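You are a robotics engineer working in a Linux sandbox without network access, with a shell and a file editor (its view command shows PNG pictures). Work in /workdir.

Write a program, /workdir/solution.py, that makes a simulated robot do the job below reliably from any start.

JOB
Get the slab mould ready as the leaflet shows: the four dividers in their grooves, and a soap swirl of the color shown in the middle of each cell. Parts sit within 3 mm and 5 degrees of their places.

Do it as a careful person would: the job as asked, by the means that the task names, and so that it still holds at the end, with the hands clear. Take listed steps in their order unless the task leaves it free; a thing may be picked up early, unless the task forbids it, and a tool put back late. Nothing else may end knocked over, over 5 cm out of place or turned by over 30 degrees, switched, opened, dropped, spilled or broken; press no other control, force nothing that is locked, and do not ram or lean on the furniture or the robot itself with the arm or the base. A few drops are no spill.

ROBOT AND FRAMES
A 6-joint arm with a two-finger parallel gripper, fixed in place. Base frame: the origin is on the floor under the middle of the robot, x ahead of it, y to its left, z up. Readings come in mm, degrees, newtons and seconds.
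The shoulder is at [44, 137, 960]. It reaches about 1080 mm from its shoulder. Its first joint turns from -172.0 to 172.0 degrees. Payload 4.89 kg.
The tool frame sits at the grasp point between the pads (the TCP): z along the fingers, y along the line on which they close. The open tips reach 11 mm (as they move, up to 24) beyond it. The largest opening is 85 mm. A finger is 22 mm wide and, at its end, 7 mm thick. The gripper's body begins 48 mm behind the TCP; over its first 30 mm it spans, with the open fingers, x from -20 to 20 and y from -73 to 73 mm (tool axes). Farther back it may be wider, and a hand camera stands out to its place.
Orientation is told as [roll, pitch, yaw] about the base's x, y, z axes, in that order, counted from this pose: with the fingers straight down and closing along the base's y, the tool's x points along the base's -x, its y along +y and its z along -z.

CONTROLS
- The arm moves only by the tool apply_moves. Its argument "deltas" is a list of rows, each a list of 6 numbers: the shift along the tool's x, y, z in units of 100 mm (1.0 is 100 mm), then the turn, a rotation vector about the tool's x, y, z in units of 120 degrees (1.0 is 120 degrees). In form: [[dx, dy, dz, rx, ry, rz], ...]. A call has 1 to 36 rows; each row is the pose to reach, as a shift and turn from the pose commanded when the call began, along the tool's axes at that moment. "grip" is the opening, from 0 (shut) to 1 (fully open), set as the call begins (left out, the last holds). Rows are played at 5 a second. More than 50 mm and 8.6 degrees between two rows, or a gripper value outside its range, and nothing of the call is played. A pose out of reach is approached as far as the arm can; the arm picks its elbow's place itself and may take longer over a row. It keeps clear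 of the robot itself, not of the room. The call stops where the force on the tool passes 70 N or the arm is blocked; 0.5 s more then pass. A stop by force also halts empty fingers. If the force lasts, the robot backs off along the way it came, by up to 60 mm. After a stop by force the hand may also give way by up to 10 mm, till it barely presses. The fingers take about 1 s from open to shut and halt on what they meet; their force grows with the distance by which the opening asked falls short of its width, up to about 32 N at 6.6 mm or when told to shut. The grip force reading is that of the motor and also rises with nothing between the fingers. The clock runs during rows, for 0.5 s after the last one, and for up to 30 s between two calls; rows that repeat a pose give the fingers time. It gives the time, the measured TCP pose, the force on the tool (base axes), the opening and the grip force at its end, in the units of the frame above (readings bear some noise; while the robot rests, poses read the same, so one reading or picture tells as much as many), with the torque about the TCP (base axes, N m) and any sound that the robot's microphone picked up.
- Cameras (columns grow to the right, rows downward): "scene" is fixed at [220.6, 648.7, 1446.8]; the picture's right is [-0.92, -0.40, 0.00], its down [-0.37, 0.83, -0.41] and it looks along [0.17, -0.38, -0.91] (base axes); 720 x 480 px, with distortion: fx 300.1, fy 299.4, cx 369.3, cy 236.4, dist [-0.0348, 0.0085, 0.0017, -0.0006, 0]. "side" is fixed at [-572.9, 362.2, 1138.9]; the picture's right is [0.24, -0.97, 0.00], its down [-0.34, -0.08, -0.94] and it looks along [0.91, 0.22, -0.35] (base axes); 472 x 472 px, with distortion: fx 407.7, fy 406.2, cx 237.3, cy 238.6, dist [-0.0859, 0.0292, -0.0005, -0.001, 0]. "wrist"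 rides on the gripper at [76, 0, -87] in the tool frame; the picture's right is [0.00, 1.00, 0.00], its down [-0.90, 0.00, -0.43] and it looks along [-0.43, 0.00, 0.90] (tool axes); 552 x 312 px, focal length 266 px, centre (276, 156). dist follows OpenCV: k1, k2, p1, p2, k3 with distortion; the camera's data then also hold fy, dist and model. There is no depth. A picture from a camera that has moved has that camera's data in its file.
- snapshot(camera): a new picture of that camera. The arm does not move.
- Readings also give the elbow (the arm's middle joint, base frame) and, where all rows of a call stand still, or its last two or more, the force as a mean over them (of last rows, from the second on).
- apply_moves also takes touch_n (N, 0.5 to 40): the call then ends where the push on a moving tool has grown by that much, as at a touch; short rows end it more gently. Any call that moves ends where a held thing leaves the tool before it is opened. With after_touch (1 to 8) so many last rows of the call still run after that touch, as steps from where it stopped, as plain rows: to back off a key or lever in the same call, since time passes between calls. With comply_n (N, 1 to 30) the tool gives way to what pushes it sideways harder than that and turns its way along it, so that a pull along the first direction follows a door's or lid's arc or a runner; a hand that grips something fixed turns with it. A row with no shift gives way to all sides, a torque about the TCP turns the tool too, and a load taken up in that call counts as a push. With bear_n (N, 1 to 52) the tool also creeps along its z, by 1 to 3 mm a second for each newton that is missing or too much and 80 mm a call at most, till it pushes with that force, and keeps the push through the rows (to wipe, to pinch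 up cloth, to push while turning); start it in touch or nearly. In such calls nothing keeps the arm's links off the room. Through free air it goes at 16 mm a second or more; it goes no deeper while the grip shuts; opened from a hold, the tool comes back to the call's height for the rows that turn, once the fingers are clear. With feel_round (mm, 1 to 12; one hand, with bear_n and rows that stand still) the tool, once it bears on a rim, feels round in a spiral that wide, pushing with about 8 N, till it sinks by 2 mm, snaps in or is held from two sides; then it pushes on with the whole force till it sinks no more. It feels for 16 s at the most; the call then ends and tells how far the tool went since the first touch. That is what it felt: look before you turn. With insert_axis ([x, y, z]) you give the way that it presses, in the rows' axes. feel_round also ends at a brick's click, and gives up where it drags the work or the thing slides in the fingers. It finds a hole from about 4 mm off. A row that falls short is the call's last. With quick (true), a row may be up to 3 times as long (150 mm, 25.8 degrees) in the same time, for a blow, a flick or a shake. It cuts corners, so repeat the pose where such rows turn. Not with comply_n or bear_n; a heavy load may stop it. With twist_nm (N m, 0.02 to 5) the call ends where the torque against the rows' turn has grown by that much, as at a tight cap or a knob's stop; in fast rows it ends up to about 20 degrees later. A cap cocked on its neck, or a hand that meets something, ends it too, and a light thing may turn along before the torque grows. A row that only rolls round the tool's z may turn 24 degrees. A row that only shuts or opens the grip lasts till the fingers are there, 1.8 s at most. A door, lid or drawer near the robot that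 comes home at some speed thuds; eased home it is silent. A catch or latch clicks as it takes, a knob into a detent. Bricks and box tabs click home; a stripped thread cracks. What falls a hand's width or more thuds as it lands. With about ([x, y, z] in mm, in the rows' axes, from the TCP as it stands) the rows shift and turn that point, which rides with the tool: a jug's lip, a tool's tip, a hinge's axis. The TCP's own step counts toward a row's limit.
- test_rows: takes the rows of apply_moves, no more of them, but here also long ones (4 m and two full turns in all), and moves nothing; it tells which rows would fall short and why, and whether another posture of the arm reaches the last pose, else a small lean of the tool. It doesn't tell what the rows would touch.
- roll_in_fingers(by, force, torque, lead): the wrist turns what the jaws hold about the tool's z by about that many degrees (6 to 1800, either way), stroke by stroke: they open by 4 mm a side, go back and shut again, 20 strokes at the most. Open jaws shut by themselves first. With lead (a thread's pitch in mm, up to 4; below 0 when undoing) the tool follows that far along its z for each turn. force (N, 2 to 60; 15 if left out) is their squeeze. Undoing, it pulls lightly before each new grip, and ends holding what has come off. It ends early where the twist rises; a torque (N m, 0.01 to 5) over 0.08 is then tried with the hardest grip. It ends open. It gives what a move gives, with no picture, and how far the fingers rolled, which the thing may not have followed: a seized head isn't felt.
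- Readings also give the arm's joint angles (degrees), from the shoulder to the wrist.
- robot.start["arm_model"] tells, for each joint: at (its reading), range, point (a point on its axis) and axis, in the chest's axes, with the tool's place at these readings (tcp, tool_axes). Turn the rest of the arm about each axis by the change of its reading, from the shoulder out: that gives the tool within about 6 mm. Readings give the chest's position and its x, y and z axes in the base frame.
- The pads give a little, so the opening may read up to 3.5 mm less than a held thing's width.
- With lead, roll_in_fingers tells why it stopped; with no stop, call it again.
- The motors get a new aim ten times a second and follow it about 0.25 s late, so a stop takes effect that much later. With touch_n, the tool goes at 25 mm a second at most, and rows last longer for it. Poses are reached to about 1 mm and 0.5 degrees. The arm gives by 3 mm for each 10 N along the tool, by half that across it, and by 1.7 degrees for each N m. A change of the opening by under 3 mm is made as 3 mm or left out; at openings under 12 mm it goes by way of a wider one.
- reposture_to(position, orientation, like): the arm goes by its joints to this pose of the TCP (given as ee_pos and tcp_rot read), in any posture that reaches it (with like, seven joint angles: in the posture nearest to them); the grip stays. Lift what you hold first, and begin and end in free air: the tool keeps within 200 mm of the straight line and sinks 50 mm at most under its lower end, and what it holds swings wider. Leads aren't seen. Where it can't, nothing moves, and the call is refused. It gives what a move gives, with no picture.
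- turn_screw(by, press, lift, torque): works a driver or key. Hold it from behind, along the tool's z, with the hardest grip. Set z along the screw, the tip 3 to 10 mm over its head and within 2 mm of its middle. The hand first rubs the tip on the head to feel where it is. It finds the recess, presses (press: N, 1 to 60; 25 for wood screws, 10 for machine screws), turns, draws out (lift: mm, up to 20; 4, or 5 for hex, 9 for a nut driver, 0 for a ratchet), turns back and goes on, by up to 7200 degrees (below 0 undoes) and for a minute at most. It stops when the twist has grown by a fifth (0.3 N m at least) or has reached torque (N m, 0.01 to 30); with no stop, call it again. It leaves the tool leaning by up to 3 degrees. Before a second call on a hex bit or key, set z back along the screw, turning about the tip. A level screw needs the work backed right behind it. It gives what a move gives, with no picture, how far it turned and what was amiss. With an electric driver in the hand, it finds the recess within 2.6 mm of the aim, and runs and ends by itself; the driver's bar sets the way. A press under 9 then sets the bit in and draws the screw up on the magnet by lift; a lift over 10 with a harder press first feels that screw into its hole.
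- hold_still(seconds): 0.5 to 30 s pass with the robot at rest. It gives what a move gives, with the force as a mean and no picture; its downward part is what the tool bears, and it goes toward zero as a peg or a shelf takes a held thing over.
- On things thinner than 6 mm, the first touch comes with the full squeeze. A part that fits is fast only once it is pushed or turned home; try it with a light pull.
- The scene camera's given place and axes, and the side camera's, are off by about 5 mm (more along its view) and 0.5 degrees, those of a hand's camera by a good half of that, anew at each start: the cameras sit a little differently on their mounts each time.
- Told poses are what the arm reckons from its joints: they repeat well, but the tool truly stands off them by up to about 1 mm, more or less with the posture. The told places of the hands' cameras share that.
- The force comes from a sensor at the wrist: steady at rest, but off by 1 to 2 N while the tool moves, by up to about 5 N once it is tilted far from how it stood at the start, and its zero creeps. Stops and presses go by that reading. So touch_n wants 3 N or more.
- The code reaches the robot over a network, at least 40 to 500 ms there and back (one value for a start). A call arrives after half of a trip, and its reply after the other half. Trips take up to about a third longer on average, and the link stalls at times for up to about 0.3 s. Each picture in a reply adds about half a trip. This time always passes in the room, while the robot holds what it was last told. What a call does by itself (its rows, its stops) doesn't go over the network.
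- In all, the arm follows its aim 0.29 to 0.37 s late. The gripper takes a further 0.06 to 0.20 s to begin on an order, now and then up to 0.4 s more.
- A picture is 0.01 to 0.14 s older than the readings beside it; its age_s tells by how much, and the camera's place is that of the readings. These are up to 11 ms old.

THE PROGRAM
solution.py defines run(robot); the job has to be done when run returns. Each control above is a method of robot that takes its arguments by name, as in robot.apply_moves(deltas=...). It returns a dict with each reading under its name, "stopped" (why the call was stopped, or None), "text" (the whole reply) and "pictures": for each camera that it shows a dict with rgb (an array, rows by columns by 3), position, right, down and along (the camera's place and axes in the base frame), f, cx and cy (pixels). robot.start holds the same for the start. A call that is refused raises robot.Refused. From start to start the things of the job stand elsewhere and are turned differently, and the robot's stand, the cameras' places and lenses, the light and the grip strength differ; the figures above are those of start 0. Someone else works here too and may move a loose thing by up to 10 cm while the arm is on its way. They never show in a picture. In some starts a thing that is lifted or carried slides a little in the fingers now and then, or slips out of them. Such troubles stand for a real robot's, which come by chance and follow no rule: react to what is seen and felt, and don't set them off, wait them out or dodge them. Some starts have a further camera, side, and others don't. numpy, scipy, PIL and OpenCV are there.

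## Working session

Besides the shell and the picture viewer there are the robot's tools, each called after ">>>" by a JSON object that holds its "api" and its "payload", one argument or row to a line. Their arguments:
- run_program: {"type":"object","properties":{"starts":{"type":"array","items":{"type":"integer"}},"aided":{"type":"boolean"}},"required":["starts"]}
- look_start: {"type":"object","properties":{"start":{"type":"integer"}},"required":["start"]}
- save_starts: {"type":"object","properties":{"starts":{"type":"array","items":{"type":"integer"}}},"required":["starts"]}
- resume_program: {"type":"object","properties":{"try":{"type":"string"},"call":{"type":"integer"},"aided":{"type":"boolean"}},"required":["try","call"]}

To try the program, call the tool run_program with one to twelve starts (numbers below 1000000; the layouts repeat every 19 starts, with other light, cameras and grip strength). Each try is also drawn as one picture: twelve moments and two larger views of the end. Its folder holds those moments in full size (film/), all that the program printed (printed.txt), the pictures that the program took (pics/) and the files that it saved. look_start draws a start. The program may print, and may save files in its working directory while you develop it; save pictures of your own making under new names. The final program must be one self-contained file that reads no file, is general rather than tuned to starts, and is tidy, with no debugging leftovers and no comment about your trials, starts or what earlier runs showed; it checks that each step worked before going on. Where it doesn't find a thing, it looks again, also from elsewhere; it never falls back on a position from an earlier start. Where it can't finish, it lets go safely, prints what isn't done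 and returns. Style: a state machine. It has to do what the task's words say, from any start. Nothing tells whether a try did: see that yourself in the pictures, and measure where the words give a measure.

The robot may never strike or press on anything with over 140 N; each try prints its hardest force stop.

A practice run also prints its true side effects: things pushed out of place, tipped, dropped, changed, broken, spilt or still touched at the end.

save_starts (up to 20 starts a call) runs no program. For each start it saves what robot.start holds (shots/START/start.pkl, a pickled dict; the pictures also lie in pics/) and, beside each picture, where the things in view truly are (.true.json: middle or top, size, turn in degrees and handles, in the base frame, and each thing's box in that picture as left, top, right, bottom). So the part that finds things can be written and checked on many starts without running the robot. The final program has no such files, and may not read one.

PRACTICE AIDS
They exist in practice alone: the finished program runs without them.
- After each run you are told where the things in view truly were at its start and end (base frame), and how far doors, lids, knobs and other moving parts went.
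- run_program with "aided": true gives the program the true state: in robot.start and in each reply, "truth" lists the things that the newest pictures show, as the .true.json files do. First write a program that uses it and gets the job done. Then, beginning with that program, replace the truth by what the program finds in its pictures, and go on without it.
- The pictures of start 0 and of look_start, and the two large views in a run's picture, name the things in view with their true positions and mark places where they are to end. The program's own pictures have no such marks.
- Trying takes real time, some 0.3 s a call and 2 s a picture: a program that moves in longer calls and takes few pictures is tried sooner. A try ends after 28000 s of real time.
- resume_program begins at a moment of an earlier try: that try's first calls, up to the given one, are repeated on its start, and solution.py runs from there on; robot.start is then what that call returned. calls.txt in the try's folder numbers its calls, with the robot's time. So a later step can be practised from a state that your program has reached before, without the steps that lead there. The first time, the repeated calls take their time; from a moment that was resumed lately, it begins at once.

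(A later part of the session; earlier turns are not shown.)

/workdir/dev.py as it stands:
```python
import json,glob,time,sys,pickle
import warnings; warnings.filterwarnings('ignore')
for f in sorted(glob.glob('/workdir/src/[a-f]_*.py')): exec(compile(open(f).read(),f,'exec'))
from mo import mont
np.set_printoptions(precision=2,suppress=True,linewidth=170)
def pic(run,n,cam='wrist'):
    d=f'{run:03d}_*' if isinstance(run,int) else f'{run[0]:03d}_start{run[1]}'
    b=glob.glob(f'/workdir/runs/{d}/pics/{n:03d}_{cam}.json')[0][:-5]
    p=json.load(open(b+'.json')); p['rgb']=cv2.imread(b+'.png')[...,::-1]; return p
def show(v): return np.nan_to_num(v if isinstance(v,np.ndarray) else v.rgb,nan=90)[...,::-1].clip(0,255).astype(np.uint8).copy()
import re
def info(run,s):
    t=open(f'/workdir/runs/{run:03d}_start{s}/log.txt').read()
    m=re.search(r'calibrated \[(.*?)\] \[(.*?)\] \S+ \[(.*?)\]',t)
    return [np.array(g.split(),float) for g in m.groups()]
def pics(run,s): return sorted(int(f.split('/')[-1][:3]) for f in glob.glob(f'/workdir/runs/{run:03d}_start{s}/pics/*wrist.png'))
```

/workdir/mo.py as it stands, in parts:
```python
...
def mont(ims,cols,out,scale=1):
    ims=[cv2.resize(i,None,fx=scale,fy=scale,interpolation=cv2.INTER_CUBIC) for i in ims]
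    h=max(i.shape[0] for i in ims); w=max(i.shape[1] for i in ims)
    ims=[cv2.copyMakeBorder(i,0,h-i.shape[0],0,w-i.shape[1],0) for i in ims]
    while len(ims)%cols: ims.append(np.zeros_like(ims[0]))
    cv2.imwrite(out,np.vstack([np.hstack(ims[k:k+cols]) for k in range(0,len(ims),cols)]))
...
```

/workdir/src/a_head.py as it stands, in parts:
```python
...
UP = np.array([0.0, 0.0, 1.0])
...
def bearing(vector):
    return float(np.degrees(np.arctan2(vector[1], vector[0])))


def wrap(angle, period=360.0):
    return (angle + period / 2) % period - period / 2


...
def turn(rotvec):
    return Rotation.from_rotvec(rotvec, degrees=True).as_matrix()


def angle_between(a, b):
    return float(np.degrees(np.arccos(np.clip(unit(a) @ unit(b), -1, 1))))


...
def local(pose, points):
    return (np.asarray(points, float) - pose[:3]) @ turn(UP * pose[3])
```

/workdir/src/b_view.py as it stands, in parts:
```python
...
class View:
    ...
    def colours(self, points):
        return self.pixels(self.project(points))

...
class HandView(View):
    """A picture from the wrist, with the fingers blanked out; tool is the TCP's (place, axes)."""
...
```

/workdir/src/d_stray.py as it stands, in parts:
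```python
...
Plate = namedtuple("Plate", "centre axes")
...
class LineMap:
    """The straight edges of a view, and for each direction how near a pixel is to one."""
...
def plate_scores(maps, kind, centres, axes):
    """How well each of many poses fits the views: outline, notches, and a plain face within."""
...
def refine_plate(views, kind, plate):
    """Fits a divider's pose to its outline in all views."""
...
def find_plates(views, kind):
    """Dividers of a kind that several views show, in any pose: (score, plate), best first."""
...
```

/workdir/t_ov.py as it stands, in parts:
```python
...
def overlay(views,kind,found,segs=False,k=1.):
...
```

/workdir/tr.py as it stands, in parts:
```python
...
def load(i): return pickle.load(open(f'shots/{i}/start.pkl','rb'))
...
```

```bash
cd /workdir; cat src/d_stray.py src/d_divider.py; cat x_drop.py t_stray.py t_ov.py
```

```text
# ---------------------------------------------------------------- a divider that has fallen

# Its axes run along its length, through its thickness and up to its top edge.
Plate = namedtuple("Plate", "centre axes")
NOTCH = {"long": (PITCH[0] / 2, 1.0), "short": (PITCH[1] / 2, -1.0)}     # station, and which edge


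class LineMap:
    """The straight edges of a view, and for each direction how near a pixel is to one."""

    def __init__(self, view):
        self.view = view
        shown = np.isfinite(view.rgb[..., 0])
        image = np.nan_to_num(95.0 * np.log(view.rgb / 20.0 + 1.0)).clip(0, 255).astype(np.uint8)
        detector = cv2.createLineSegmentDetector(cv2.LSD_REFINE_STD, 0.7, 0.7, 0.7)
        lines = np.concatenate([detector.detect(image[..., k].copy())[0] for k in (0, 2)])
        lines = lines.reshape(-1, 2, 2)
        col, row = lines.mean(1).astype(int).T
        self.shown = cv2.erode(shown.astype(np.uint8), disc(3), borderValue=0) > 0
        lines = lines[self.shown[row.clip(0, shown.shape[0] - 1), col.clip(0, shown.shape[1] - 1)]]
        way = lines[:, 1] - lines[:, 0]
        angles, lengths = np.degrees(np.arctan2(way[:, 1], way[:, 0])), np.hypot(*way.T)
        self.near = np.zeros((18, *shown.shape), np.float32)
        for k in range(18):
            blank = np.ones(shown.shape, np.uint8)
            fitting = (np.abs(wrap(angles - 10 * k, 180)) < 6 + 100 / lengths) & (lengths > 5)
            cv2.polylines(blank, list(np.round(lines[fitting]).astype(np.int32)), False, 0)
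            self.near[k] = np.exp(-cv2.distanceTransform(blank, cv2.DIST_L2, 3).clip(0, 9) ** 2 / 8)
        ends = (lines[lengths > 28] - view.middle) / view.focal
        self.rays = unit(np.concatenate([ends, np.ones((len(ends), 2, 1))], 2) @ view.axes.T)
        self.warmth = tints(cv2.blur(view.rgb, (3, 3)))[0]

    def cells(self, points):
        """Row and column of each point, and whether the picture shows it."""
        col, row = np.moveaxis(np.round(self.view.project(points)).astype(int), -1, 0)
        row, col = row.clip(0, self.shown.shape[0] - 1), col.clip(0, self.shown.shape[1] - 1)
        return row, col, self.shown[row, col]

    def support(self, points, tangents):
        """How well edges through points are borne out, and whether the picture shows them."""
        row, col, shown = self.cells(points)
        way = self.view.project(points + tangents) - self.view.project(points)
        k = np.round(np.degrees(np.arctan2(way[..., 1], way[..., 0])) / 10).astype(int) % 18
        return self.near[k, row, col] * shown, shown

    def painted(self, points, kind):
        row, col, shown = self.cells(points)
        warmth = self.warmth[row, col]
        return shown & (warmth < -0.25 if kind == "long" else np.abs(warmth) < 0.2), shown


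def share(pairs):
    """The mean over all views and the last axis of (value, shown) pairs, where shown."""
    values, shown = (sum(field.sum(-1) for field in fields) for fields in zip(*pairs))
    return values / (shown + 0.05 * len(pairs) * pairs[0][0].shape[-1])


def lines_in_space(maps):
    """Middles and directions of the nearly level edges low over the table that the views agree on."""
    middles, ways = [], []
    for a, b in combinations(maps, 2):
        planes = [unit(np.cross(m.rays[:, 0], m.rays[:, 1])) for m in (a, b)]
        way = np.cross(planes[0][:, None], planes[1][None])
        sharp, way = np.linalg.norm(way, axis=2) > 0.15, unit(way + 1e-12)
        offset = b.view.origin - a.view.origin
        ends_a = a.view.origin + a.rays[:, None] * (
            (planes[1] @ offset)[:, None] / np.einsum("ikc,jc->ijk", a.rays, planes[1]))[..., None]
        ends_b = b.view.origin - b.rays[None] * (
            (planes[0] @ offset)[:, None, None] / np.einsum("jkc,ic->ijk", b.rays, planes[0]))[..., None]
        ends = np.concatenate([ends_a, ends_b], 2)
        spans = np.sort((ends * way[:, :, None]).sum(3).reshape(*sharp.shape, 2, 2))
        good = (sharp & (spans[..., 1].min(2) - spans[..., 0].max(2) > 20) & (np.abs(way[..., 2]) < 0.5)
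                & (np.abs(ends[..., 2] - TABLE - 48) < 54).all(2) & (np.ptp(spans, axis=(2, 3)) < 240))
        middles.append(ends[good].mean(1))
        ways.append(way[good])
    return np.concatenate(middles), np.concatenate(ways)


def plate_outline(kind):
    """Points and outward normals of a divider's long edges, its ends and its notches."""
    half, (station, side) = LENGTH[kind] / 2, NOTCH[kind]
    return [np.array(part).transpose(1, 0, 2) for part in (
        [((t, 0, s * TALL / 2), (0, 0, s)) for s in (-1, 1) for t in np.linspace(6 - half, half - 6, 14)],
        [((s * half, 0, t), (s, 0, 0)) for s in (-1, 1) for t in (-14, -5, 5, 14)],
        [((s * station, 0, side * t), (s, 0, 0)) for s in (-1, 1) for t in (5, 10, 15)])]


def plate_scores(maps, kind, centres, axes):
    """How well each of many poses fits the views: outline, notches, and a plain face within."""
    def posed(vectors):
        return np.einsum("nij,kj->nki", axes, vectors)

    def facing(pairs):
        return share([(value * weight, shown * weight) for (value, shown), weight in zip(pairs, weights)])

    weights = [np.clip(4 * np.abs((unit(centres - m.view.origin) * axes[:, :, 1]).sum(1, keepdims=True))
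                       - 0.4, 0.02, 1) for m in maps]
    edges, ends, notches = (
        [m.support(centres[:, None] + posed(points), posed(np.cross(normals, (0, 1, 0)))) for m in maps]
        for points, normals in plate_outline(kind))
    face = centres[:, None] + posed([(t * LENGTH[kind], 0, z) for z in (-9, 0, 9)
                                     for t in (-0.45, -0.3, -0.08, 0.08, 0.3, 0.45)])
    paint = facing([m.painted(face, kind) for m in maps])
    lined = facing([m.support(face, axes[:, None, :, 0]) for m in maps])
    return (0.45 * share(edges) + 0.3 * facing(ends) + 0.25 * facing(notches)) * paint * (1 - 0.5 * lined)


def plates_along(maps, kind, middle, way):
    """The best poses, top up and top down, with a long edge on the given line."""
    shifts = np.arange(-84.0, 85.0, 4.0)
    side = unit(np.cross(UP, way))
    ups = np.array([turn(way * roll) @ side for roll in range(0, 360, 8)])
    points = middle + np.arange(-110.0, 111.0, 10.0)[:, None] * way + TALL * ups[:, None]
    other = share([m.support(points, way) for m in maps])
    other *= share([m.painted(points - TALL / 2 * ups[:, None], kind) for m in maps])
    other *= middle[2] + TALL * ups[:, 2] > TABLE - 4
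    poses = [(middle + shift * way + TALL / 2 * up, np.c_[way, np.cross(sign * up, way), sign * up])
             for up in ups[np.argsort(-other)[:4]] for sign in (-1, 1) for shift in shifts]
    scores = plate_scores(maps, kind, *map(np.array, zip(*poses)))
    return scores.max(), Plate(*poses[scores.argmax()])


def refine_plate(views, kind, plate):
    """Fits a divider's pose to its outline in all views."""
    points, normals = np.concatenate(plate_outline(kind)[:2], 1)

    def moved(x):
        return Plate(plate.centre + x[:3], turn(x[3:]) @ plate.axes)

    def misfits(x):
        centre, axes = moved(x)
        return np.concatenate([((e.seen - view.project(centre + e.points @ axes.T)) * e.normals).sum(1)
                               for view, e in zip(views, outlines)] + [0.2 * x])

    for reach in (4, 2):
        outlines = []
        for view in views:
            rays = points - (view.origin - plate.centre) @ plate.axes
            outer = points - np.outer(np.sign(rays[:, 1] * (rays * normals).sum(1)), (0, THICK / 2, 0))
            steps, profiles, uv, across = edge_profiles(
                view, plate.centre + outer @ plate.axes.T, np.cross(normals, (0, 1, 0)) @ plate.axes.T,
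                normals @ plate.axes.T, reach)
            offset, height = peaks(steps, np.linalg.norm(slope(profiles), axis=2))
            good = height > 4.0
            outlines.append(Edges(outer[good], (uv + offset[:, None] * across)[good], across[good]))
        plate = moved(least_squares(misfits, np.zeros(6), loss="cauchy", f_scale=reach / 4).x)
    return plate


def find_plates(views, kind):
    """Dividers of a kind that several views show, in any pose: (score, plate), best first."""
    maps = [LineMap(view) for view in views]
    middles, ways = lines_in_space(maps)
    points = middles[:, None] + np.arange(-60.0, 61.0, 8.0)[:, None] * ways[:, None]
    scores = share([m.support(points, ways[:, None]) for m in maps])
    tried, found = [], []
    for k in np.argsort(-scores):
        if scores[k] > 0.35 and len(tried) < 150 and not any(
                np.abs(ways[k] @ way) > 0.9993 and gap(middles[k], middle) < 50
                and np.linalg.norm(np.cross(middles[k] - middle, way)) < 2.5 for middle, way in tried):
            tried.append((middles[k], ways[k]))
    for _, plate in sorted((plates_along(maps, kind, *line) for line in tried), key=lambda f: -f[0])[:14]:
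        plate = refine_plate(views, kind, plate)
        both = np.array([plate.axes, plate.axes * [1, -1, -1]])
        scores = plate_scores(maps, kind, np.array([plate.centre] * 2), both)
        found.append((float(scores.max()), Plate(plate.centre, both[scores.argmax()])))
    found.sort(key=lambda f: -f[0])
    return [(score, plate) for k, (score, plate) in enumerate(found)
            if all(np.linalg.norm(plate.centre - other.centre) > 10 for _, other in found[:k])]

# ---------------------------------------------------------------- dividers

# A divider is held so that the camera looks down on one of its ends.
GRIP_FROM_END, END_IN_VIEW, GRIP_OVER_TOP = 79.0, 73.0, 5.0


def find_dividers(view, kind, centre, reach):
    """Rough poses (middle of the top edge) of the dividers of a kind that stand on a board."""
    image, places = view.plan(at_height(centre, BOARD + TALL / 2), reach, 1.0)
    warmth = tints(cv2.GaussianBlur(image, (0, 0), 0.7))[0]
    blue = (warmth < -0.25).astype(np.uint8)
    if kind == "long":
        mask = blue
    else:
        wood = (warmth > 0.27).astype(np.uint8)
        mask = cv2.morphologyEx(wood, cv2.MORPH_CLOSE, disc(16))
        mask &= (warmth <= 0.27) & (cv2.dilate(blue, disc(20)) == 0)
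    count, labels = cv2.connectedComponents(cv2.dilate(mask, disc(1)))
    found = []
    for label in range(1, count):
        points = places[(labels == label) & (mask > 0)]
        if len(points) < 300:
            continue
        (x, y), sizes, yaw = cv2.minAreaRect(points[:, :2].astype(np.float32))
        yaw += 90 * (sizes[1] > sizes[0])
        if 0.8 < max(sizes) / LENGTH[kind] < 1.3 and min(sizes) < 32:
            found.append(np.array([x, y, BOARD + TALL, wrap(yaw, 180)]))
    return found


def side_edges(view, pose, stations, reach):
    """The two long edges of a divider's top, found as a pair at stations along it."""
    rows = []
    for side in (-1, 1):
        points = np.c_[stations, np.full(len(stations), side * THICK / 2), np.zeros(len(stations))]
        steps, profiles, uv, across = edge_profiles(
            view, placed(pose, points), heading(pose[3]), side * heading(pose[3] + 90), reach)
        rows.append((points, np.linalg.norm(slope(profiles), axis=2), uv, across))
    pair, _ = peaks(steps, np.sqrt(rows[0][1][:, ::-1] * rows[1][1]))
    edges = []
    for side, (points, strength, uv, across) in zip((-1, 1), rows):
        offset, height = peaks(steps, strength * (np.abs(steps - side * pair[:, None]) < 1.6))
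        good = (height > 6.0) & (np.abs(offset - side * pair) < 1.1)
        edges.append((points[good], (uv + offset[:, None] * across)[good], across[good]))
    return Edges(*(np.concatenate(fields) for fields in zip(*edges)))


def fit_top_line(view, pose, stations, reach):
    """Shifts and turns pose so that its top edge lies on the one seen, or gives None."""
    def moved(x):
        return np.r_[pose[:3] + x[0] * heading(pose[3] + 90), pose[3] + x[1]]

    for reach in (reach, 2):
        edges = side_edges(view, pose, stations, reach)
        if len(edges.points) < 28:
            return None
        pose = moved(least_squares(lambda x: misfit(view, moved(x[:2]), edges) - x[2], np.zeros(3),
                                   loss="cauchy", f_scale=reach / 8).x)
    return pose if np.median(np.abs(misfit(view, pose, edges))) < 1.2 else None


def fit_near_end(view, kind, pose, reach):
    """Slides pose along its length to where its end by the camera gives way to wood, or None."""
    shifts = np.arange(-reach - 3.0, reach + 8.0, 0.1)
    strip = np.mean([view.colours(placed(pose, np.c_[
        shifts - LENGTH[kind] / 2, np.full(len(shifts), y), np.zeros(len(shifts))]))
        for y in (-0.8, 0.0, 0.8)], 0)
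    warmth = tints(strip)[0]
    fall = np.nan_to_num(gaussian_filter1d(strip[:, 2] - strip[:, 0], 3, order=1))
    ends = [k for k in range(30, len(shifts) - 80)
            if (warmth[k - 15:k - 8] > 0.3).all() and (warmth[k + 8:k + 80] < 0.25).all()]
    if not ends:
        return None
    shift = shifts[max(ends, key=lambda k: fall[k])]
    camera = local(pose, view.origin)
    # From beyond the end, the outline is that of the divider's foot.
    shift += max(shift - LENGTH[kind] / 2 - camera[0], 0.0) * TALL / camera[2]
    return np.r_[pose[:3] + shift * heading(pose[3]), pose[3]]


def fit_divider(view, kind, guess):
    """The exact pose of a standing divider, seen from above one of its ends, or None."""
    half = LENGTH[kind] / 2
    pose = fit_top_line(view, guess, np.arange(20 - half, half - 30, 2.0), 7)
    return None if pose is None else fit_near_end(view, kind, pose, 30.0)


def fit_held_divider(view, kind, middle):
    """The pose of the divider in the fingers, whose top has its middle near this tool place."""
    guess = np.r_[view.from_tool(middle), bearing(-view.tool[1][:, 0])]
    return fit_top_line(view, guess, np.arange(8.0, 62.0, 1.5) - LENGTH[kind] / 2, 5)


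def is_seated(view, slot, mould):
    """Whether a slot has its divider: a long one shows blue, a short one hides the long ones."""
    def blueness(points):
        return -tints(view.colours(placed(mould, points)))[0]

    u, v, top = slot.place
    camera = local(mould, view.origin)
    if slot.kind == "long":
        stations = [cell * PITCH[0] + t for cell in (-1, 0, 1) for t in (-26, -22, -18, 18, 22, 26)]
        on, beyond = (blueness([(t, v + out * np.sign(v - camera[1]), top) for t in stations])
                      for out in (0.0, 5.0))
        return np.mean(on > beyond + 0.18) > 0.7
    face = -np.sign(camera[1]) * (PITCH[1] - THICK) / 2
    on, beside = (blueness([(u + out * np.sign(camera[0] - u), face, z)
                            for z in np.arange(top - 32.0, top - 23.0, 1.0)]).mean()
                  for out in (0.0, 11.0))
    return beside > 0.1 and on < 0.6 * beside

class T(Job):
    """drops each divider on its way, several times"""
    def carry_divider(self):
        return self.drop() if self.tries['drops',self.slot]<N else Job.carry_divider(self)
    def line_up_divider(self):
        if self.tries['drops',self.slot]<N:
            log('RECOVERED after',self.tries['picking up a divider'],'seeks')
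            return self.drop()
        if self.tries['picking up a divider']: log('RECOVERED after',self.tries['picking up a divider'],'seeks'); self.tries['picking up a divider']=0
        return Job.line_up_divider(self)
    def choose_swirl(self): return None
    def fetch_divider(self):
        self.origin=None; return Job.fetch_divider(self)
    def drop(self):
        arm=self.arm; kind=self.slot.kind
        self.tries['drops',self.slot]+=1
        for k in list(self.tries):
            if isinstance(k,str) and k!='dump': self.tries[k]=0
        if not hasattr(self,'rng'): self.rng=np.random.default_rng(int(abs(self.mould[0])*1e3)%1000+SEED)
        goal=self.slot_pose(self.slot); H=RIM+self.rng.uniform(60,85)
        arm.go((at_height(arm.place,H),arm.axes))
        if self.origin is None: self.origin=Arm.parameters(arm.place,arm.axes)
        a=self.origin; b=Arm.parameters(at_height(self.divider_grip(kind,goal),H),tool_axes(goal[3])); a[2]=H
        f=self.rng.uniform(0.05,1.0); L=np.linalg.norm((b-a)[:3]); n=int(max(L/22,abs(b[6]-a[6])/6))
        pose=lambda t:((a+t*(b-a))[:3],tool_axes((a+t*(b-a))[6]))
        f0=max(f-2/n,0)
        arm.go(pose(f0),step=25)
        if not self.holds(THICK): return self.recover
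        arm.go(pose(min(f0+5/n,1)),step=22,grip=12)
        log('DROP',kind,round(f,2))
        return self.recover
def run(robot):
    np.set_printoptions(precision=1,suppress=True,linewidth=170)
    T(robot).run()
N=2; SEED=0
from dev import *
from multiprocessing import Pool
def one(a):
    f,key=a
    r=pickle.load(open(f,'rb'))
    if not r[key]: return ''
    views=[HandView(p,r['mount'],r['balance'],0,4) for p in r[key]]
    t0=time.time(); found=find_plates(views,r['kind']); dt=time.time()-t0
    T=[t for t in r['truth'] if t['name']==r['kind']+' divider']
    s=f"{f[9:-4]} {key} {r['kind']} {dt:.1f}s"
    for sc,p in found[:4]:
        t=min(T,key=lambda t:np.linalg.norm(t['centre']-p.centre)); e=np.linalg.norm(t['centre']-p.centre)
        s+=f" | {sc:.2f} "+(f"e={e:.1f} dy={wrap(bearing(p.axes[:,0])-t['yaw'],180):.0f} tilt {angle_between(p.axes[:,2],UP):.0f}/{t['tilt']}" if e<12 else 'x')
    return s
if __name__=='__main__':
    fs=sorted(glob.glob(sys.argv[1] if len(sys.argv)>1 else 'runs/009_start*/drop*.pkl'))
    with Pool(2) as P:
        for s in P.map(one,[(f,k) for f in fs for k in ('far','near')]):
            if s: print(s)
from dev import *
def overlay(views,kind,found,segs=False,k=1.):
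    ims=[]
    for v in views:
        im=cv2.resize(show(v),None,fx=k,fy=k,interpolation=cv2.INTER_CUBIC)
        if segs:
            m=LineMap(v); im[cv2.resize(m.near.max(0),None,fx=k,fy=k,interpolation=cv2.INTER_NEAREST)>.99]=(255,255,0)
        for (sc,p),col in zip(found,((0,255,0),(0,0,255),(255,0,255))):
            h=LENGTH[kind]/2
            q=((v.project(p.centre+np.array([(-h,0,-20),(h,0,-20),(h,0,20),(-h,0,20)])@p.axes.T)+.5)*k).astype(np.int32)
            for c in q: cv2.circle(im,tuple(c.tolist()),2,col,-1)
            cv2.putText(im,f'{sc:.2f}',tuple(q[2].tolist()),0,.4,col,1)
        ims.append(im)
    return ims
if __name__=='__main__':
    ims=[]
    for f in sys.argv[1:]:
        r=pickle.load(open(f,'rb'))
        views=[HandView(p,r['mount'],r['balance'],0,4) for p in r['far']]
        ims+=overlay(views,r['kind'],find_plates(views,r['kind']),False,.85)
    mont(ims,4,'v/a.png')
```

```bash
cd /workdir; cat src/c_mould.py src/e_swirl.py; cat dev.py mo.py
```

```text
# ---------------------------------------------------------------- edges, and the mould

Edges = namedtuple("Edges", "points seen normals")
MOUNT_SPREAD = np.array([10.0, 10.0, 30.0, 1.0, 1.0, 1.0])


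def edge_profiles(view, points, tangents, outward, reach):
    """Colour profiles across model edges: the steps (px), profiles, picture places and normals."""
    uv = view.project(points)
    along = unit(view.project(points + tangents) - uv + 1e-9)
    normals = along[:, ::-1] * [-1, 1]
    normals *= np.sign(((view.project(points + outward) - uv) * normals).sum(1))[:, None]
    steps = np.arange(-reach - 3.0, reach + 3.01, 0.25)
    line = uv[:, None] + steps[:, None] * normals[:, None]
    profiles = np.mean([view.pixels(line + k * along[:, None]) for k in (-1, 0, 1)], 0)
    return steps, profiles, uv, normals


def slope(profiles):
    return 4 * gaussian_filter1d(profiles, 3, axis=1, order=1)


def peaks(steps, strength):
    """Sub-pixel place and height of each row's highest peak; the height is 0 if there is none."""
    inner = np.nan_to_num(strength[:, 11:-11])
    rows, top = np.arange(len(inner)), inner.argmax(1)
    k = top.clip(1, inner.shape[1] - 2)
    a, b, c = inner[rows, k - 1], inner[rows, k], inner[rows, k + 1]
    shift = np.clip(0.5 * (a - c) / np.minimum(a - 2 * b + c, -1e-9), -1, 1)
    clear = (top == k) & np.isfinite(strength[:, 11:-11]).all(1)
    return steps[11 + k] + 0.25 * shift, b * clear


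def misfit(view, pose, edges):
    """Distances in pixels from the seen edges to those of a model at pose."""
    return ((edges.seen - view.project(placed(pose, edges.points))) * edges.normals).sum(1)


def rim_model():
    """Points and outward normals of the seam between liner and wood, and of the walls' outside."""
    points, normals, outer = [], [], []
    for axis in (0, 1):
        for sign in (-1, 1):
            normal = sign * np.eye(3)[axis]
            for t in np.arange(8.0 - WALL_HALF[1 - axis], WALL_HALF[1 - axis] - 7.0, 4.0):
                if abs(abs(t) - PITCH[1 - axis] / 2) > 6:
                    for out in (0.0, WALL):
                        points.append(normal * (WALL_HALF[axis] + out) + t * np.eye(3)[1 - axis])
                        normals.append(normal)
                        outer.append(out > 0)
    return np.array(points), np.array(normals), np.array(outer)


def rim_edges(view, pose, reach):
    points, normals, outer = rim_model()
    outward = normals @ turn(UP * pose[3]).T
    steps, profiles, uv, across = edge_profiles(
        view, placed(pose, points), np.cross(UP, outward), outward, reach)
    rise = slope(profiles)
    warming = slope(tints(profiles)[0])
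    strength = np.where(outer[:, None], (rise[..., 2] - rise[..., 0]) * (warming < -0.02),
                        -rise[..., 2] * (warming > 0.02))
    offset, height = peaks(steps, strength)
    against_table = ((local(pose, view.origin) - points) * normals).sum(1) < -5
    good = (height > np.where(outer, 7.0, 14.0)) & (against_table | ~outer)
    return Edges(points[good], (uv + offset[:, None] * across)[good], across[good])


def fit_mould(view, pose, reaches=(10, 5, 3, 2)):
    """The mould's exact pose near the given one and the edges that show it, or None."""
    for reach in reaches:
        edges = rim_edges(view, pose, reach)
        if len(edges.points) < 40:
            return None
        pose = least_squares(lambda p: np.r_[misfit(view, p, edges), 0.3 * (p[2] - RIM)],
                             pose, loss="cauchy", f_scale=reach / 6).x
    near = np.abs(misfit(view, pose, edges)) < 0.7
    on_ends = np.abs(edges.points[:, 0]) >= WALL_HALF[0]
    if near.mean() < 0.7 or min((near & on_ends).sum(), (near & ~on_ends).sum()) < 12:
        return None
    return pose, Edges(*(field[near] for field in edges))


def calibrate(sights):
    """The hand camera's mount error from (view, mould pose, edges) of one resting mould.

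    Returns the mount, the mould's pose and the worst view's misfit in pixels."""
    def misfits(x):
        for view, _, _ in sights:
            view.remount(x[3:])
        pose = np.array([x[0], x[1], RIM, x[2]])
        return [misfit(view, pose, edges) for view, _, edges in sights]

    first = np.r_[sights[0][1][[0, 1, 3]], np.zeros(6)]
    x = least_squares(lambda x: np.concatenate(misfits(x) + [x[3:] / MOUNT_SPREAD]), first,
                      loss="soft_l1", f_scale=0.4).x
    return x[3:], np.array([x[0], x[1], RIM, x[2]]), max(np.median(np.abs(m)) for m in misfits(x))


def colour_balance(view):
    """Channel gains that make the table, the coolest of the greys in a picture, come out neutral."""
    colours = cv2.blur(view.rgb, (5, 5))[::3, ::3].reshape(-1, 3)
    warmth, redness = tints(colours)
    grey = (np.abs(warmth) < 0.4) & (np.abs(redness) < 0.15) & (np.abs(colours[:, 1] - 150) < 80)
    table = colours[grey & (np.abs(warmth - np.percentile(warmth[grey], 15)) < 0.02)].mean(0)
    return table.mean() / table

# ---------------------------------------------------------------- swirls

Swirl = namedtuple("Swirl", "colour centre axis")
SPIRAL_START, SPIRAL_PITCH, SPIRAL_TURNS = 1.95, 4.08, 2.5


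def colour_masks(rgb):
    warmth, redness = tints(rgb)
    return {"red": (redness > 0.55) & (warmth - redness < 0.4),
            "yellow": (warmth - redness > 0.62) & (redness > 0.0) & (redness < 0.4),
            "green": redness < -0.25}


def spiral_model():
    """Points on a swirl's top, and how white the spiral makes each."""
    ticks = np.arange(-13.6, 13.7, 0.8)
    points = np.array([(x, y, 0.0) for x in ticks for y in ticks if np.hypot(x, y) < 13.7])
    t = np.linspace(0, SPIRAL_TURNS, 900)
    line = (SPIRAL_START + SPIRAL_PITCH * t)[:, None] * np.c_[
        np.cos(2 * np.pi * t), np.sin(2 * np.pi * t), 0 * t]
    off = np.linalg.norm(points[:, None] - line, axis=2).min(1)
    return points, np.exp(-off ** 2 / 2)


SPIRAL_POINTS, SPIRAL_WHITE = spiral_model()


def spiral_scores(view, top, axis, reach):
    """Maps of the plane through top: likeness to the spiral, its spin, and each pixel's place."""
    face, step = turn(swing_between(UP, axis)), 0.7
    ticks = np.arange(-int((reach + 13) / step), int((reach + 13) / step) + 1) * step
    x, y = np.meshgrid(ticks, ticks)
    places = np.stack([x, y, 0 * x], -1) @ face.T + top
    uv = view.project(places).astype(np.float32)
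    white = np.log(cv2.remap(view.rgb[..., 2], uv[..., 0], uv[..., 1], cv2.INTER_LINEAR,
                             borderMode=cv2.BORDER_CONSTANT, borderValue=np.nan) + 30)
    white = np.nan_to_num(white - cv2.GaussianBlur(white, (9, 9), 2.5)).astype(np.float32)
    x, y = np.meshgrid(np.arange(-18, 19) * step, np.arange(-18, 19) * step)
    r = np.hypot(x, y)
    window = ((r > 2) & (r < 11.5)).astype(np.float32)
    wave = window * np.exp(1j * (2 * np.pi * (r - SPIRAL_START) / SPIRAL_PITCH - np.arctan2(y, x)))
    reply = cv2.filter2D(white, -1, wave.real) + 1j * cv2.filter2D(white, -1, wave.imag)
    power = np.maximum(cv2.filter2D(white * white, -1, window), 0) + 2e-4 * window.sum()
    score = np.abs(reply) / np.sqrt(power * window.sum() / 2)
    score[np.linalg.norm(places - top, axis=2) > reach] = 0
    return score, -np.degrees(np.angle(reply)), places


def spiral_match(view, top, axis, reach):
    """The best likeness to the spiral in the plane through top: (score, place, face's axes)."""
    score, spin, places = spiral_scores(view, top, axis, reach)
    best = np.unravel_index(score.argmax(), score.shape)
    return float(score[best]), places[best], turn(swing_between(UP, axis)) @ turn(UP * spin[best])


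def summits(score, least, radius):
    """The (row, column) of a map's peaks over least, no two within radius."""
    score, found = score.astype(np.float32), []
    while score.max() > least:
        found.append(np.unravel_index(score.argmax(), score.shape))
        cv2.circle(score, (int(found[-1][1]), int(found[-1][0])), radius, 0.0, -1)
    return found


def find_swirls(view, centre, reach):
    """Rough places of swirls: spirals, and swirl-sized patches of soap colour without one."""
    score, _, places = spiral_scores(view, at_height(centre, BOARD + SWIRL_TALL), UP, reach)
    found = [Swirl(paint_colour(view, places[spot], UP), places[spot] - UP * SWIRL_TALL / 2, UP)
             for spot in summits(score, 0.6, 40)]
    image, places = view.plan(at_height(centre, BOARD + SWIRL_TALL / 2), reach, 1.0)
    for colour, mask in colour_masks(image).items():
        mask = cv2.morphologyEx(mask.astype(np.uint8), cv2.MORPH_CLOSE, disc(11))
        cover = cv2.GaussianBlur(mask.astype(np.float32), (0, 0), 9.0)
        found += [Swirl(colour, places[spot], UP) for spot in summits(cover, 0.35, 30)
                  if all(gap(places[spot], other.centre) > 28 for other in found)]
    return found


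def fit_spiral(view, top, face, slack):
    """Refines a spiral's pose; its height may change by about slack. Gives likeness, top, axis."""
    model = (SPIRAL_WHITE - SPIRAL_WHITE.mean()) / SPIRAL_WHITE.std()
    ray = unit(top - view.origin)
    frame = turn(swing_between(UP, -ray))

    def posed(x):
        return top + frame @ x[:3], turn(4 * x[3:]) @ face

    def shades(x):
        place, axes = posed(x)
        uv = view.project(SPIRAL_POINTS @ axes.T + place)
        return map_coordinates(view.rgb[..., 2], uv.T[::-1], order=1, cval=np.nan)

    shown = np.isfinite(shades(np.zeros(6)))
    if shown.mean() < 0.6:
        return 0.0, top, face[:, 2]
    ramp = np.linalg.qr(np.c_[SPIRAL_POINTS[shown, :2], np.ones(shown.sum())])[0]

    def levelled(values):
        values = np.nan_to_num(values[shown] - np.nanmean(values[shown]))
        return unit(values - ramp @ (ramp.T @ values) + 1e-9)

    wanted = levelled(model)
    x = least_squares(lambda x: np.r_[levelled(shades(x)) - wanted, 0.03 * x[2] / slack],
                      np.zeros(6), max_nfev=30, jac="3-point").x
    place, axes = posed(x)
    return float(levelled(shades(x)) @ wanted), place, axes[:, 2]


def fit_swirl(view, guess, reach, tilts=(0.0,), slack=5.0):
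    """The swirl near guess, from the spiral on its top, or None; tilts are tried all round."""
    top = guess.centre + guess.axis * SWIRL_TALL / 2
    tried = [turn(swing_between(UP, guess.axis)) @ turn(tilt * heading(yaw)) @ UP
             for tilt in tilts for yaw in (range(0, 360, 45) if tilt else (0,))]
    matches = sorted((spiral_match(view, top, axis, reach) for axis in tried), key=lambda m: -m[0])
    fits = [fit_spiral(view, place, face, slack) for score, place, face in matches[:3] if score > 0.4]
    fits = [fit for fit in fits if angle_between(fit[2], guess.axis) < max(tilts) + 22]
    if not fits:
        return None
    likeness, top, axis = max(fits, key=lambda fit: fit[0])
    if likeness < 0.6:
        return None
    return Swirl(paint_colour(view, top, axis), top - axis * SWIRL_TALL / 2, axis)


def paint_colour(view, top, axis):
    face = SPIRAL_POINTS @ turn(swing_between(UP, axis)).T + top
    colours = np.nan_to_num(view.colours(face))
    r, g, b = colours[np.argsort(np.ptp(colours, axis=1))[-250:]].mean(0)
    hue = np.degrees(np.arctan2(np.sqrt(3) * (g - b), 2 * r - g - b))
    return "red" if hue < 25 else "yellow" if hue < 80 else "green"

import json,glob,time,sys,pickle
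import warnings; warnings.filterwarnings('ignore')
for f in sorted(glob.glob('/workdir/src/[a-f]_*.py')): exec(compile(open(f).read(),f,'exec'))
from mo import mont
np.set_printoptions(precision=2,suppress=True,linewidth=170)
def pic(run,n,cam='wrist'):
    d=f'{run:03d}_*' if isinstance(run,int) else f'{run[0]:03d}_start{run[1]}'
    b=glob.glob(f'/workdir/runs/{d}/pics/{n:03d}_{cam}.json')[0][:-5]
    p=json.load(open(b+'.json')); p['rgb']=cv2.imread(b+'.png')[...,::-1]; return p
def show(v): return np.nan_to_num(v if isinstance(v,np.ndarray) else v.rgb,nan=90)[...,::-1].clip(0,255).astype(np.uint8).copy()
import re
def info(run,s):
    t=open(f'/workdir/runs/{run:03d}_start{s}/log.txt').read()
    m=re.search(r'calibrated \[(.*?)\] \[(.*?)\] \S+ \[(.*?)\]',t)
    return [np.array(g.split(),float) for g in m.groups()]
def pics(run,s): return sorted(int(f.split('/')[-1][:3]) for f in glob.glob(f'/workdir/runs/{run:03d}_start{s}/pics/*wrist.png'))
import sys,cv2,numpy as np
def mont(ims,cols,out,scale=1):
    ims=[cv2.resize(i,None,fx=scale,fy=scale,interpolation=cv2.INTER_CUBIC) for i in ims]
    h=max(i.shape[0] for i in ims); w=max(i.shape[1] for i in ims)
    ims=[cv2.copyMakeBorder(i,0,h-i.shape[0],0,w-i.shape[1],0) for i in ims]
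    while len(ims)%cols: ims.append(np.zeros_like(ims[0]))
    cv2.imwrite(out,np.vstack([np.hstack(ims[k:k+cols]) for k in range(0,len(ims),cols)]))
if __name__=='__main__':
    out,cols,scale=sys.argv[1],int(sys.argv[2]),float(sys.argv[3])
    ims=[]; import os; os.path.exists(out) and os.remove(out)
    for f in sys.argv[4:]:
        im=cv2.imread(f); cv2.putText(im,f.split('/')[-1][:-4],(3,12),0,.4,(255,0,255),1); ims.append(im)
    mont(ims,cols,out,scale)
```

```bash
cd /workdir; export OMP_NUM_THREADS=1; time python3 t_stray.py 'runs/013_start*/drop*.pkl' | cut -c1-190
```

```text
start13/drop00 far long 4.4s | 0.74 e=0.5 dy=-0 tilt 88/89 | 0.20 x
start13/drop01 far long 4.4s | 0.76 e=0.8 dy=-0 tilt 88/89 | 0.51 e=0.6 dy=0 tilt 2/0
start13/drop02 far long 4.3s | 0.78 e=1.0 dy=-0 tilt 88/89 | 0.52 e=1.0 dy=0 tilt 1/0
start13/drop03 far long 4.1s | 0.80 e=0.8 dy=0 tilt 89/90 | 0.54 e=0.8 dy=0 tilt 1/0
start13/drop04 far long 4.3s | 0.56 e=0.8 dy=0 tilt 1/0 | 0.55 e=1.7 dy=-0 tilt 3/0
start13/drop05 far long 4.4s | 0.59 e=5.6 dy=0 tilt 1/0 | 0.51 e=0.7 dy=0 tilt 1/0
start13/drop06 far long 4.4s | 0.64 e=1.3 dy=-0 tilt 7/7 | 0.48 e=2.4 dy=0 tilt 0/0
start13/drop07 far long 4.5s | 0.57 e=3.0 dy=1 tilt 1/0 | 0.43 e=1.0 dy=0 tilt 0/0
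start13/drop08 far long 4.3s | 0.56 e=3.1 dy=1 tilt 1/0 | 0.51 e=0.7 dy=0 tilt 1/0
start13/drop09 far short 4.2s | 0.38 x | 0.33 x | 0.32 x | 0.31 e=7.5 dy=-0 tilt 2/0
start13/drop10 far short 4.4s | 0.48 e=8.9 dy=-0 tilt 5/0 | 0.33 x | 0.29 x | 0.28 x
start13/drop11 far short 4.4s | 0.50 e=8.2 dy=0 tilt 16/0 | 0.37 x | 0.34 x | 0.29 x
start13/drop12 far short 4.3s | 0.37 e=2.5 dy=0 tilt 7/0 | 0.28 x | 0.24 x | 0.24 x
start13/drop13 far short 4.4s | 0.72 e=0.9 dy=-1 tilt 85/86 | 0.46 e=11.0 dy=2 tilt 85/86 | 0.39 x | 0.37 x
start13/drop14 far short 4.4s | 0.71 e=2.0 dy=-0 tilt 79/86 | 0.40 x | 0.38 x | 0.36 x
start13/drop15 far short 4.5s | 0.69 e=1.8 dy=0 tilt 90/95 | 0.44 x | 0.43 x | 0.38 x
start13/drop16 far short 4.6s | 0.66 e=1.4 dy=0 tilt 101/95 | 0.49 e=0.8 dy=1 tilt 95/90 | 0.39 x
start13/drop17 far short 4.5s | 0.65 e=1.7 dy=-0 tilt 83/87 | 0.56 e=0.8 dy=-0 tilt 85/90 | 0.43 x
start13/drop18 far short 4.3s | 0.73 e=1.7 dy=-0 tilt 83/87 | 0.54 e=1.0 dy=-0 tilt 84/90
start13/drop19 far short 4.3s | 0.58 e=1.2 dy=1 tilt 84/90 | 0.47 x
start13/drop20 far short 4.3s | 0.58 e=0.9 dy=0 tilt 84/90 | 0.44 x | 0.43 x
start13/drop21 far short 4.4s | 0.57 e=3.1 dy=-0 tilt 94/90 | 0.42 x
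start13/drop22 far short 4.5s | 0.62 e=1.1 dy=1 tilt 84/90 | 0.44 x
start13/drop23 far short 4.5s | 0.62 e=1.5 dy=-0 tilt 94/90 | 0.42 x
start13/drop24 far short 4.4s | 0.58 e=3.0 dy=0 tilt 84/90 | 0.45 x
start13/drop25 far short 4.5s | 0.63 e=2.5 dy=0 tilt 94/90 | 0.43 x
start13/drop26 far short 4.4s | 0.60 e=2.0 dy=1 tilt 84/90 | 0.46 x
start13/drop27 far short 4.3s | 0.66 e=2.0 dy=0 tilt 94/90 | 0.46 x
start13/drop28 far short 4.5s | 0.66 e=2.9 dy=0 tilt 95/90 | 0.47 x
start13/drop29 far short 4.3s | 0.59 e=2.7 dy=-0 tilt 84/90 | 0.44 x
start15/drop00 far long 4.5s | 0.79 e=1.0 dy=-0 tilt 93/93 | 0.13 x | 0.08 x
start15/drop01 far long 4.5s | 0.80 e=0.7 dy=0 tilt 89/90
start15/drop02 far long 4.4s | 0.66 e=0.4 dy=0 tilt 96/98 | 0.57 e=0.5 dy=0 tilt 1/0
start15/drop03 far long 4.3s | 0.77 e=0.6 dy=0 tilt 98/98
start15/drop04 far long 4.4s | 0.77 e=0.6 dy=0 tilt 98/98
start15/drop05 far long 4.2s | 0.68 e=1.5 dy=0 tilt 97/90
start15/drop06 far long 4.4s | 0.68 e=1.4 dy=0 tilt 97/90 | 0.48 e=0.6 dy=0 tilt 0/0
start15/drop07 far long 4.4s | 0.69 e=1.5 dy=0 tilt 97/90
start15/drop08 far long 4.4s | 0.69 e=1.6 dy=0 tilt 96/90
start15/drop09 far long 4.4s | 0.71 e=1.3 dy=0 tilt 96/90 | 0.53 e=0.7 dy=0 tilt 0/0
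start15/drop10 far long 4.4s | 0.69 e=1.6 dy=0 tilt 97/90
start15/drop11 far long 4.4s | 0.70 e=1.4 dy=0 tilt 97/90 | 0.51 e=0.6 dy=0 tilt 0/0
start15/drop12 far long 4.3s | 0.70 e=1.4 dy=0 tilt 97/90 | 0.51 e=0.6 dy=0 tilt 0/0
start15/drop13 far long 4.3s | 0.68 e=1.7 dy=0 tilt 97/90 | 0.50 e=0.4 dy=0 tilt 0/0
start15/drop14 far long 4.3s | 0.69 e=1.3 dy=0 tilt 97/90
start15/drop15 far long 4.3s | 0.68 e=1.4 dy=0 tilt 97/90 | 0.50 e=0.6 dy=0 tilt 0/0
start15/drop16 far long 4.3s | 0.69 e=1.5 dy=0 tilt 97/90
real	1m45.692s
user	3m24.962s
sys	0m0.362s
```

```bash
cd /workdir; export OMP_NUM_THREADS=1; cat > t2.py <<'E'
from dev import *
from t_ov import overlay
ims=[]
for f in ['runs/013_start13/drop09.pkl','runs/013_start13/drop12.pkl']:
    r=pickle.load(open(f,'rb'))
    views=[HandView(p,r['mount'],r['balance'],0,4) for p in r['far']]
    maps=[LineMap(v) for v in views]
    print(r['truth'])
    for t in r['truth']:
        ax=turn(UP*t['yaw'])
        c=np.array(t['centre'])
        for a in (ax,ax*[1,-1,-1]):
            print(c,plate_scores(maps,r['kind'],c[None],a[None]))
        p=refine_plate(views,r['kind'],Plate(c,ax)); print('refined',p.centre-c,angle_between(p.axes[:,2],UP),plate_scores(maps,r['kind'],p.centre[None],p.axes[None]))
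    ims+=overlay(views,r['kind'],[],True,1.4)
mont(ims[:4],2,'v/a.png')
E
python3 t2.py
```

```text
[{'name': 'short divider', 'centre': [-72.0, 485.0, 766.0], 'size': [184.0, 4.0, 40.0], 'yaw': 73.0, 'tilt': 0, 'foot_top_z': [746.0, 786.0]}, {'name': 'short divider', 'centre': [105.0, 465.0, 766.0], 'size': [184.0, 4.0, 40.0], 'yaw': 43.0, 'tilt': 0, 'foot_top_z': [746.0, 786.0]}]
[-72. 485. 766.] [0.36]
[-72. 485. 766.] [0.29]
refined [-1.25 -0.5  -1.27] 7.680808420557136 [0.42]
[105. 465. 766.] [0.33]
[105. 465. 766.] [0.3]
refined [-0.31 -0.32 -1.63] 1.9443568640799946 [0.33]
[{'name': 'short divider', 'centre': [-72.0, 485.0, 766.0], 'size': [184.0, 4.0, 40.0], 'yaw': 73.0, 'tilt': 0, 'foot_top_z': [746.0, 786.0]}, {'name': 'short divider', 'centre': [105.0, 465.0, 766.0], 'size': [184.0, 4.0, 40.0], 'yaw': 43.0, 'tilt': 0, 'foot_top_z': [746.0, 786.0]}]
[-72. 485. 766.] [0.31]
[-72. 485. 766.] [0.29]
refined [-1.26  1.02 -3.72] 6.2772466647608125 [0.21]
[105. 465. 766.] [0.14]
[105. 465. 766.] [0.12]
refined [-0.08  0.03 -0.07] 0.2697664304237862 [0.15]
```

View /workdir/v/a.png

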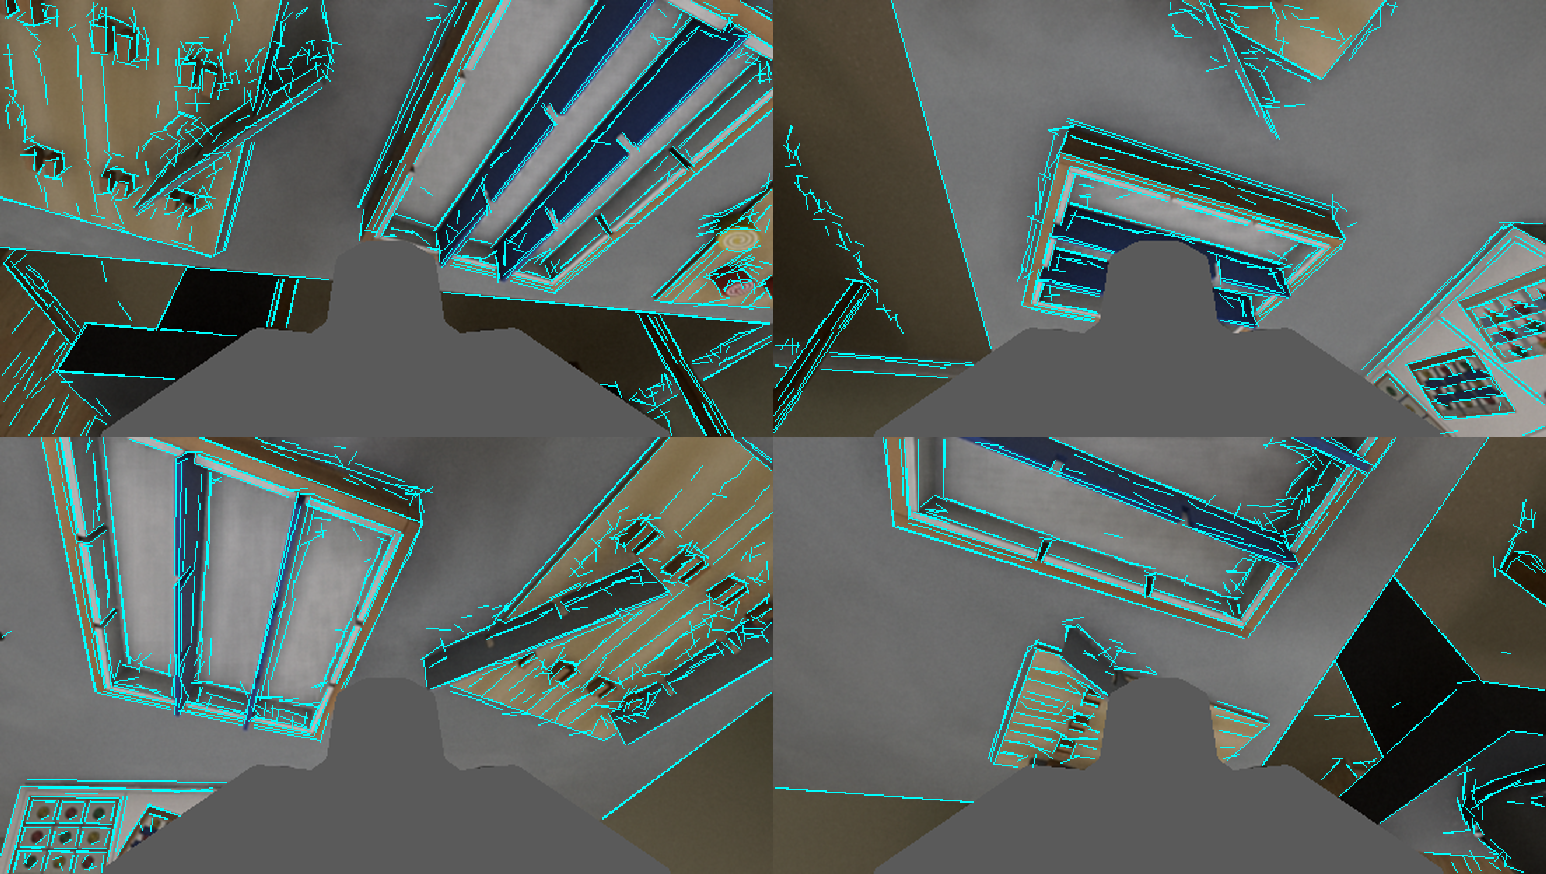

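```bash
cd /workdir; export OMP_NUM_THREADS=1; cat > t2.py <<'E'
from dev import *
from multiprocessing import Pool
def one(f):
    r=pickle.load(open(f,'rb'))
    if r['kind']!='short': return ''
    views=[HandView(p,r['mount'],r['balance'],0,4) for p in r['far']]
    found=find_plates(views,r['kind'])
    T=[t for t in r['truth'] if t['name']==r['kind']+' divider']
    s=f[5:-4]
    for sc,p in found[:3]:
        t=min(T,key=lambda t:np.linalg.norm(t['centre']-p.centre)); e=np.linalg.norm(t['centre']-p.centre)
        face=p.centre+np.array([(a*184,0,z) for z in (-9,0,9) for a in (-.45,-.3,-.08,.08,.3,.45)])@p.axes.T
        b=[np.nanmedian(v.colours(face)[:,1]) for v in views]
        tb=[np.nanmedian(v.rgb[:150,:,1]) for v in views]
        s+=f"\n    {sc:.2f} {'T' if e<12 else 'x'} loc {local(r['mould'],p.centre).round()} tilt {angle_between(p.axes[:,2],UP):.0f} yaw {wrap(bearing(p.axes[:,0])-r['mould'][3],180):.0f} b {np.round(b)} / {np.round(tb)}"
    return s
if __name__=='__main__':
    fs=sorted(glob.glob('runs/009_start*/drop*.pkl'))[::2]+[f'runs/013_start13/drop{k:02d}.pkl' for k in (9,11,12,13,15,19)]
    print(len(fs))
    with Pool(2) as P:
        for s in P.map(one,fs):
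            if s: print(s)
E
python3 t2.py; ls runs/009*/drop*.pkl | wc -l
```

```text
12
009_start10/drop0
    0.65 T loc [-78.   0.  15.] tilt 45 yaw 88 b [102. 102.  96. 111.] / [149. 128. 138. 146.]
    0.42 x loc [-19.   1. -12.] tilt 97 yaw -1 b [161. 106. 163. 151.] / [149. 128. 138. 146.]
    0.41 x loc [ 28.   1. -11.] tilt 83 yaw -0 b [152. 138. 164. 159.] / [149. 128. 138. 146.]
009_start11/drop0
    0.65 T loc [ -32. -277.  -19.] tilt 57 yaw -44 b [ 97. 108. 108.  96.] / [108. 116. 128. 135.]
    0.40 x loc [-31. -54. -24.] tilt 88 yaw 0 b [166. 179. 193.  nan] / [108. 116. 128. 135.]
    0.38 T loc [ -71. -379.  -17.] tilt 175 yaw -22 b [81. 83. 57. 56.] / [108. 116. 128. 135.]
009_start13/drop0
    0.76 T loc [  58. -141.   -7.] tilt 107 yaw -39 b [80. 99. 90. 90.] / [103. 104. 114. 107.]
    0.41 x loc [22. 54.  8.] tilt 97 yaw 2 b [134. 120. 155.  92.] / [103. 104. 114. 107.]
    0.40 x loc [ 1. 45. 26.] tilt 89 yaw 0 b [122. 123. 155. 140.] / [103. 104. 114. 107.]
009_start14/drop0
    0.71 T loc [-206. -233.  -21.] tilt 66 yaw -32 b [113. 128. 105. 109.] / [123. 140. 141. 157.]
013_start13/drop09
    0.38 x loc [  3. -62. -12.] tilt 81 yaw -0 b [139. 137. 151. 125.] / [ 91. 111. 104. 103.]
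    0.33 x loc [18. 53. 12.] tilt 84 yaw 1 b [ 88.  69. 143.  nan] / [ 91. 111. 104. 103.]
    0.32 x loc [18. 85. -6.] tilt 166 yaw 4 b [84. 73. 89. nan] / [ 91. 111. 104. 103.]
013_start13/drop11
    0.50 T loc [  86. -406.  -17.] tilt 16 yaw -5 b [78. 84. 49. 50.] / [ 98. 107.  90.  93.]
    0.37 x loc [ 26. -71. -14.] tilt 87 yaw -0 b [157. 136. 137.  75.] / [ 98. 107.  90.  93.]
    0.34 x loc [ 19. -82.  -4.] tilt 84 yaw -0 b [155. 136. 141. 119.] / [ 98. 107.  90.  93.]
013_start13/drop12
    0.37 T loc [  84. -394.  -12.] tilt 7 yaw -4 b [46. 44. 51. 43.] / [ 84.  82.  96. 103.]
    0.28 x loc [ 273. -389.  -43.] tilt 91 yaw -78 b [103.  79.  nan 101.] / [ 84.  82.  96. 103.]
    0.24 x loc [ -39. -126.  -19.] tilt 61 yaw -28 b [nan 96. 65. 60.] / [ 84.  82.  96. 103.]
013_start13/drop13
    0.72 T loc [  54. -200.  -24.] tilt 85 yaw -48 b [ 87. 115. 103. 110.] / [ 96. 114. 108. 104.]
    0.46 T loc [  58. -198.  -34.] tilt 85 yaw -45 b [ 86. 115. 103. 110.] / [ 96. 114. 108. 104.]
    0.39 x loc [  5. -64. -17.] tilt 100 yaw -0 b [142. 154. 156. 132.] / [ 96. 114. 108. 104.]
013_start13/drop15
    0.69 T loc [  44. -200.  -23.] tilt 90 yaw 13 b [111. 108. 107.  88.] / [107. 115. 120.  94.]
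    0.44 x loc [ 2. 51. 10.] tilt 99 yaw -3 b [ 51. 167.  92.  94.] / [107. 115. 120.  94.]
    0.43 x loc [15. 54. 11.] tilt 95 yaw 1 b [ 61. 162.  92.  88.] / [107. 115. 120.  94.]
013_start13/drop19
    0.58 T loc [ -0. -98.   8.] tilt 84 yaw 0 b [ 98. 105. 122.  99.] / [ 97. 112. 116. 102.]
    0.47 x loc [ 6. 48. 16.] tilt 85 yaw 1 b [ 46. 153.  91.  86.] / [ 97. 112. 116. 102.]
12
```

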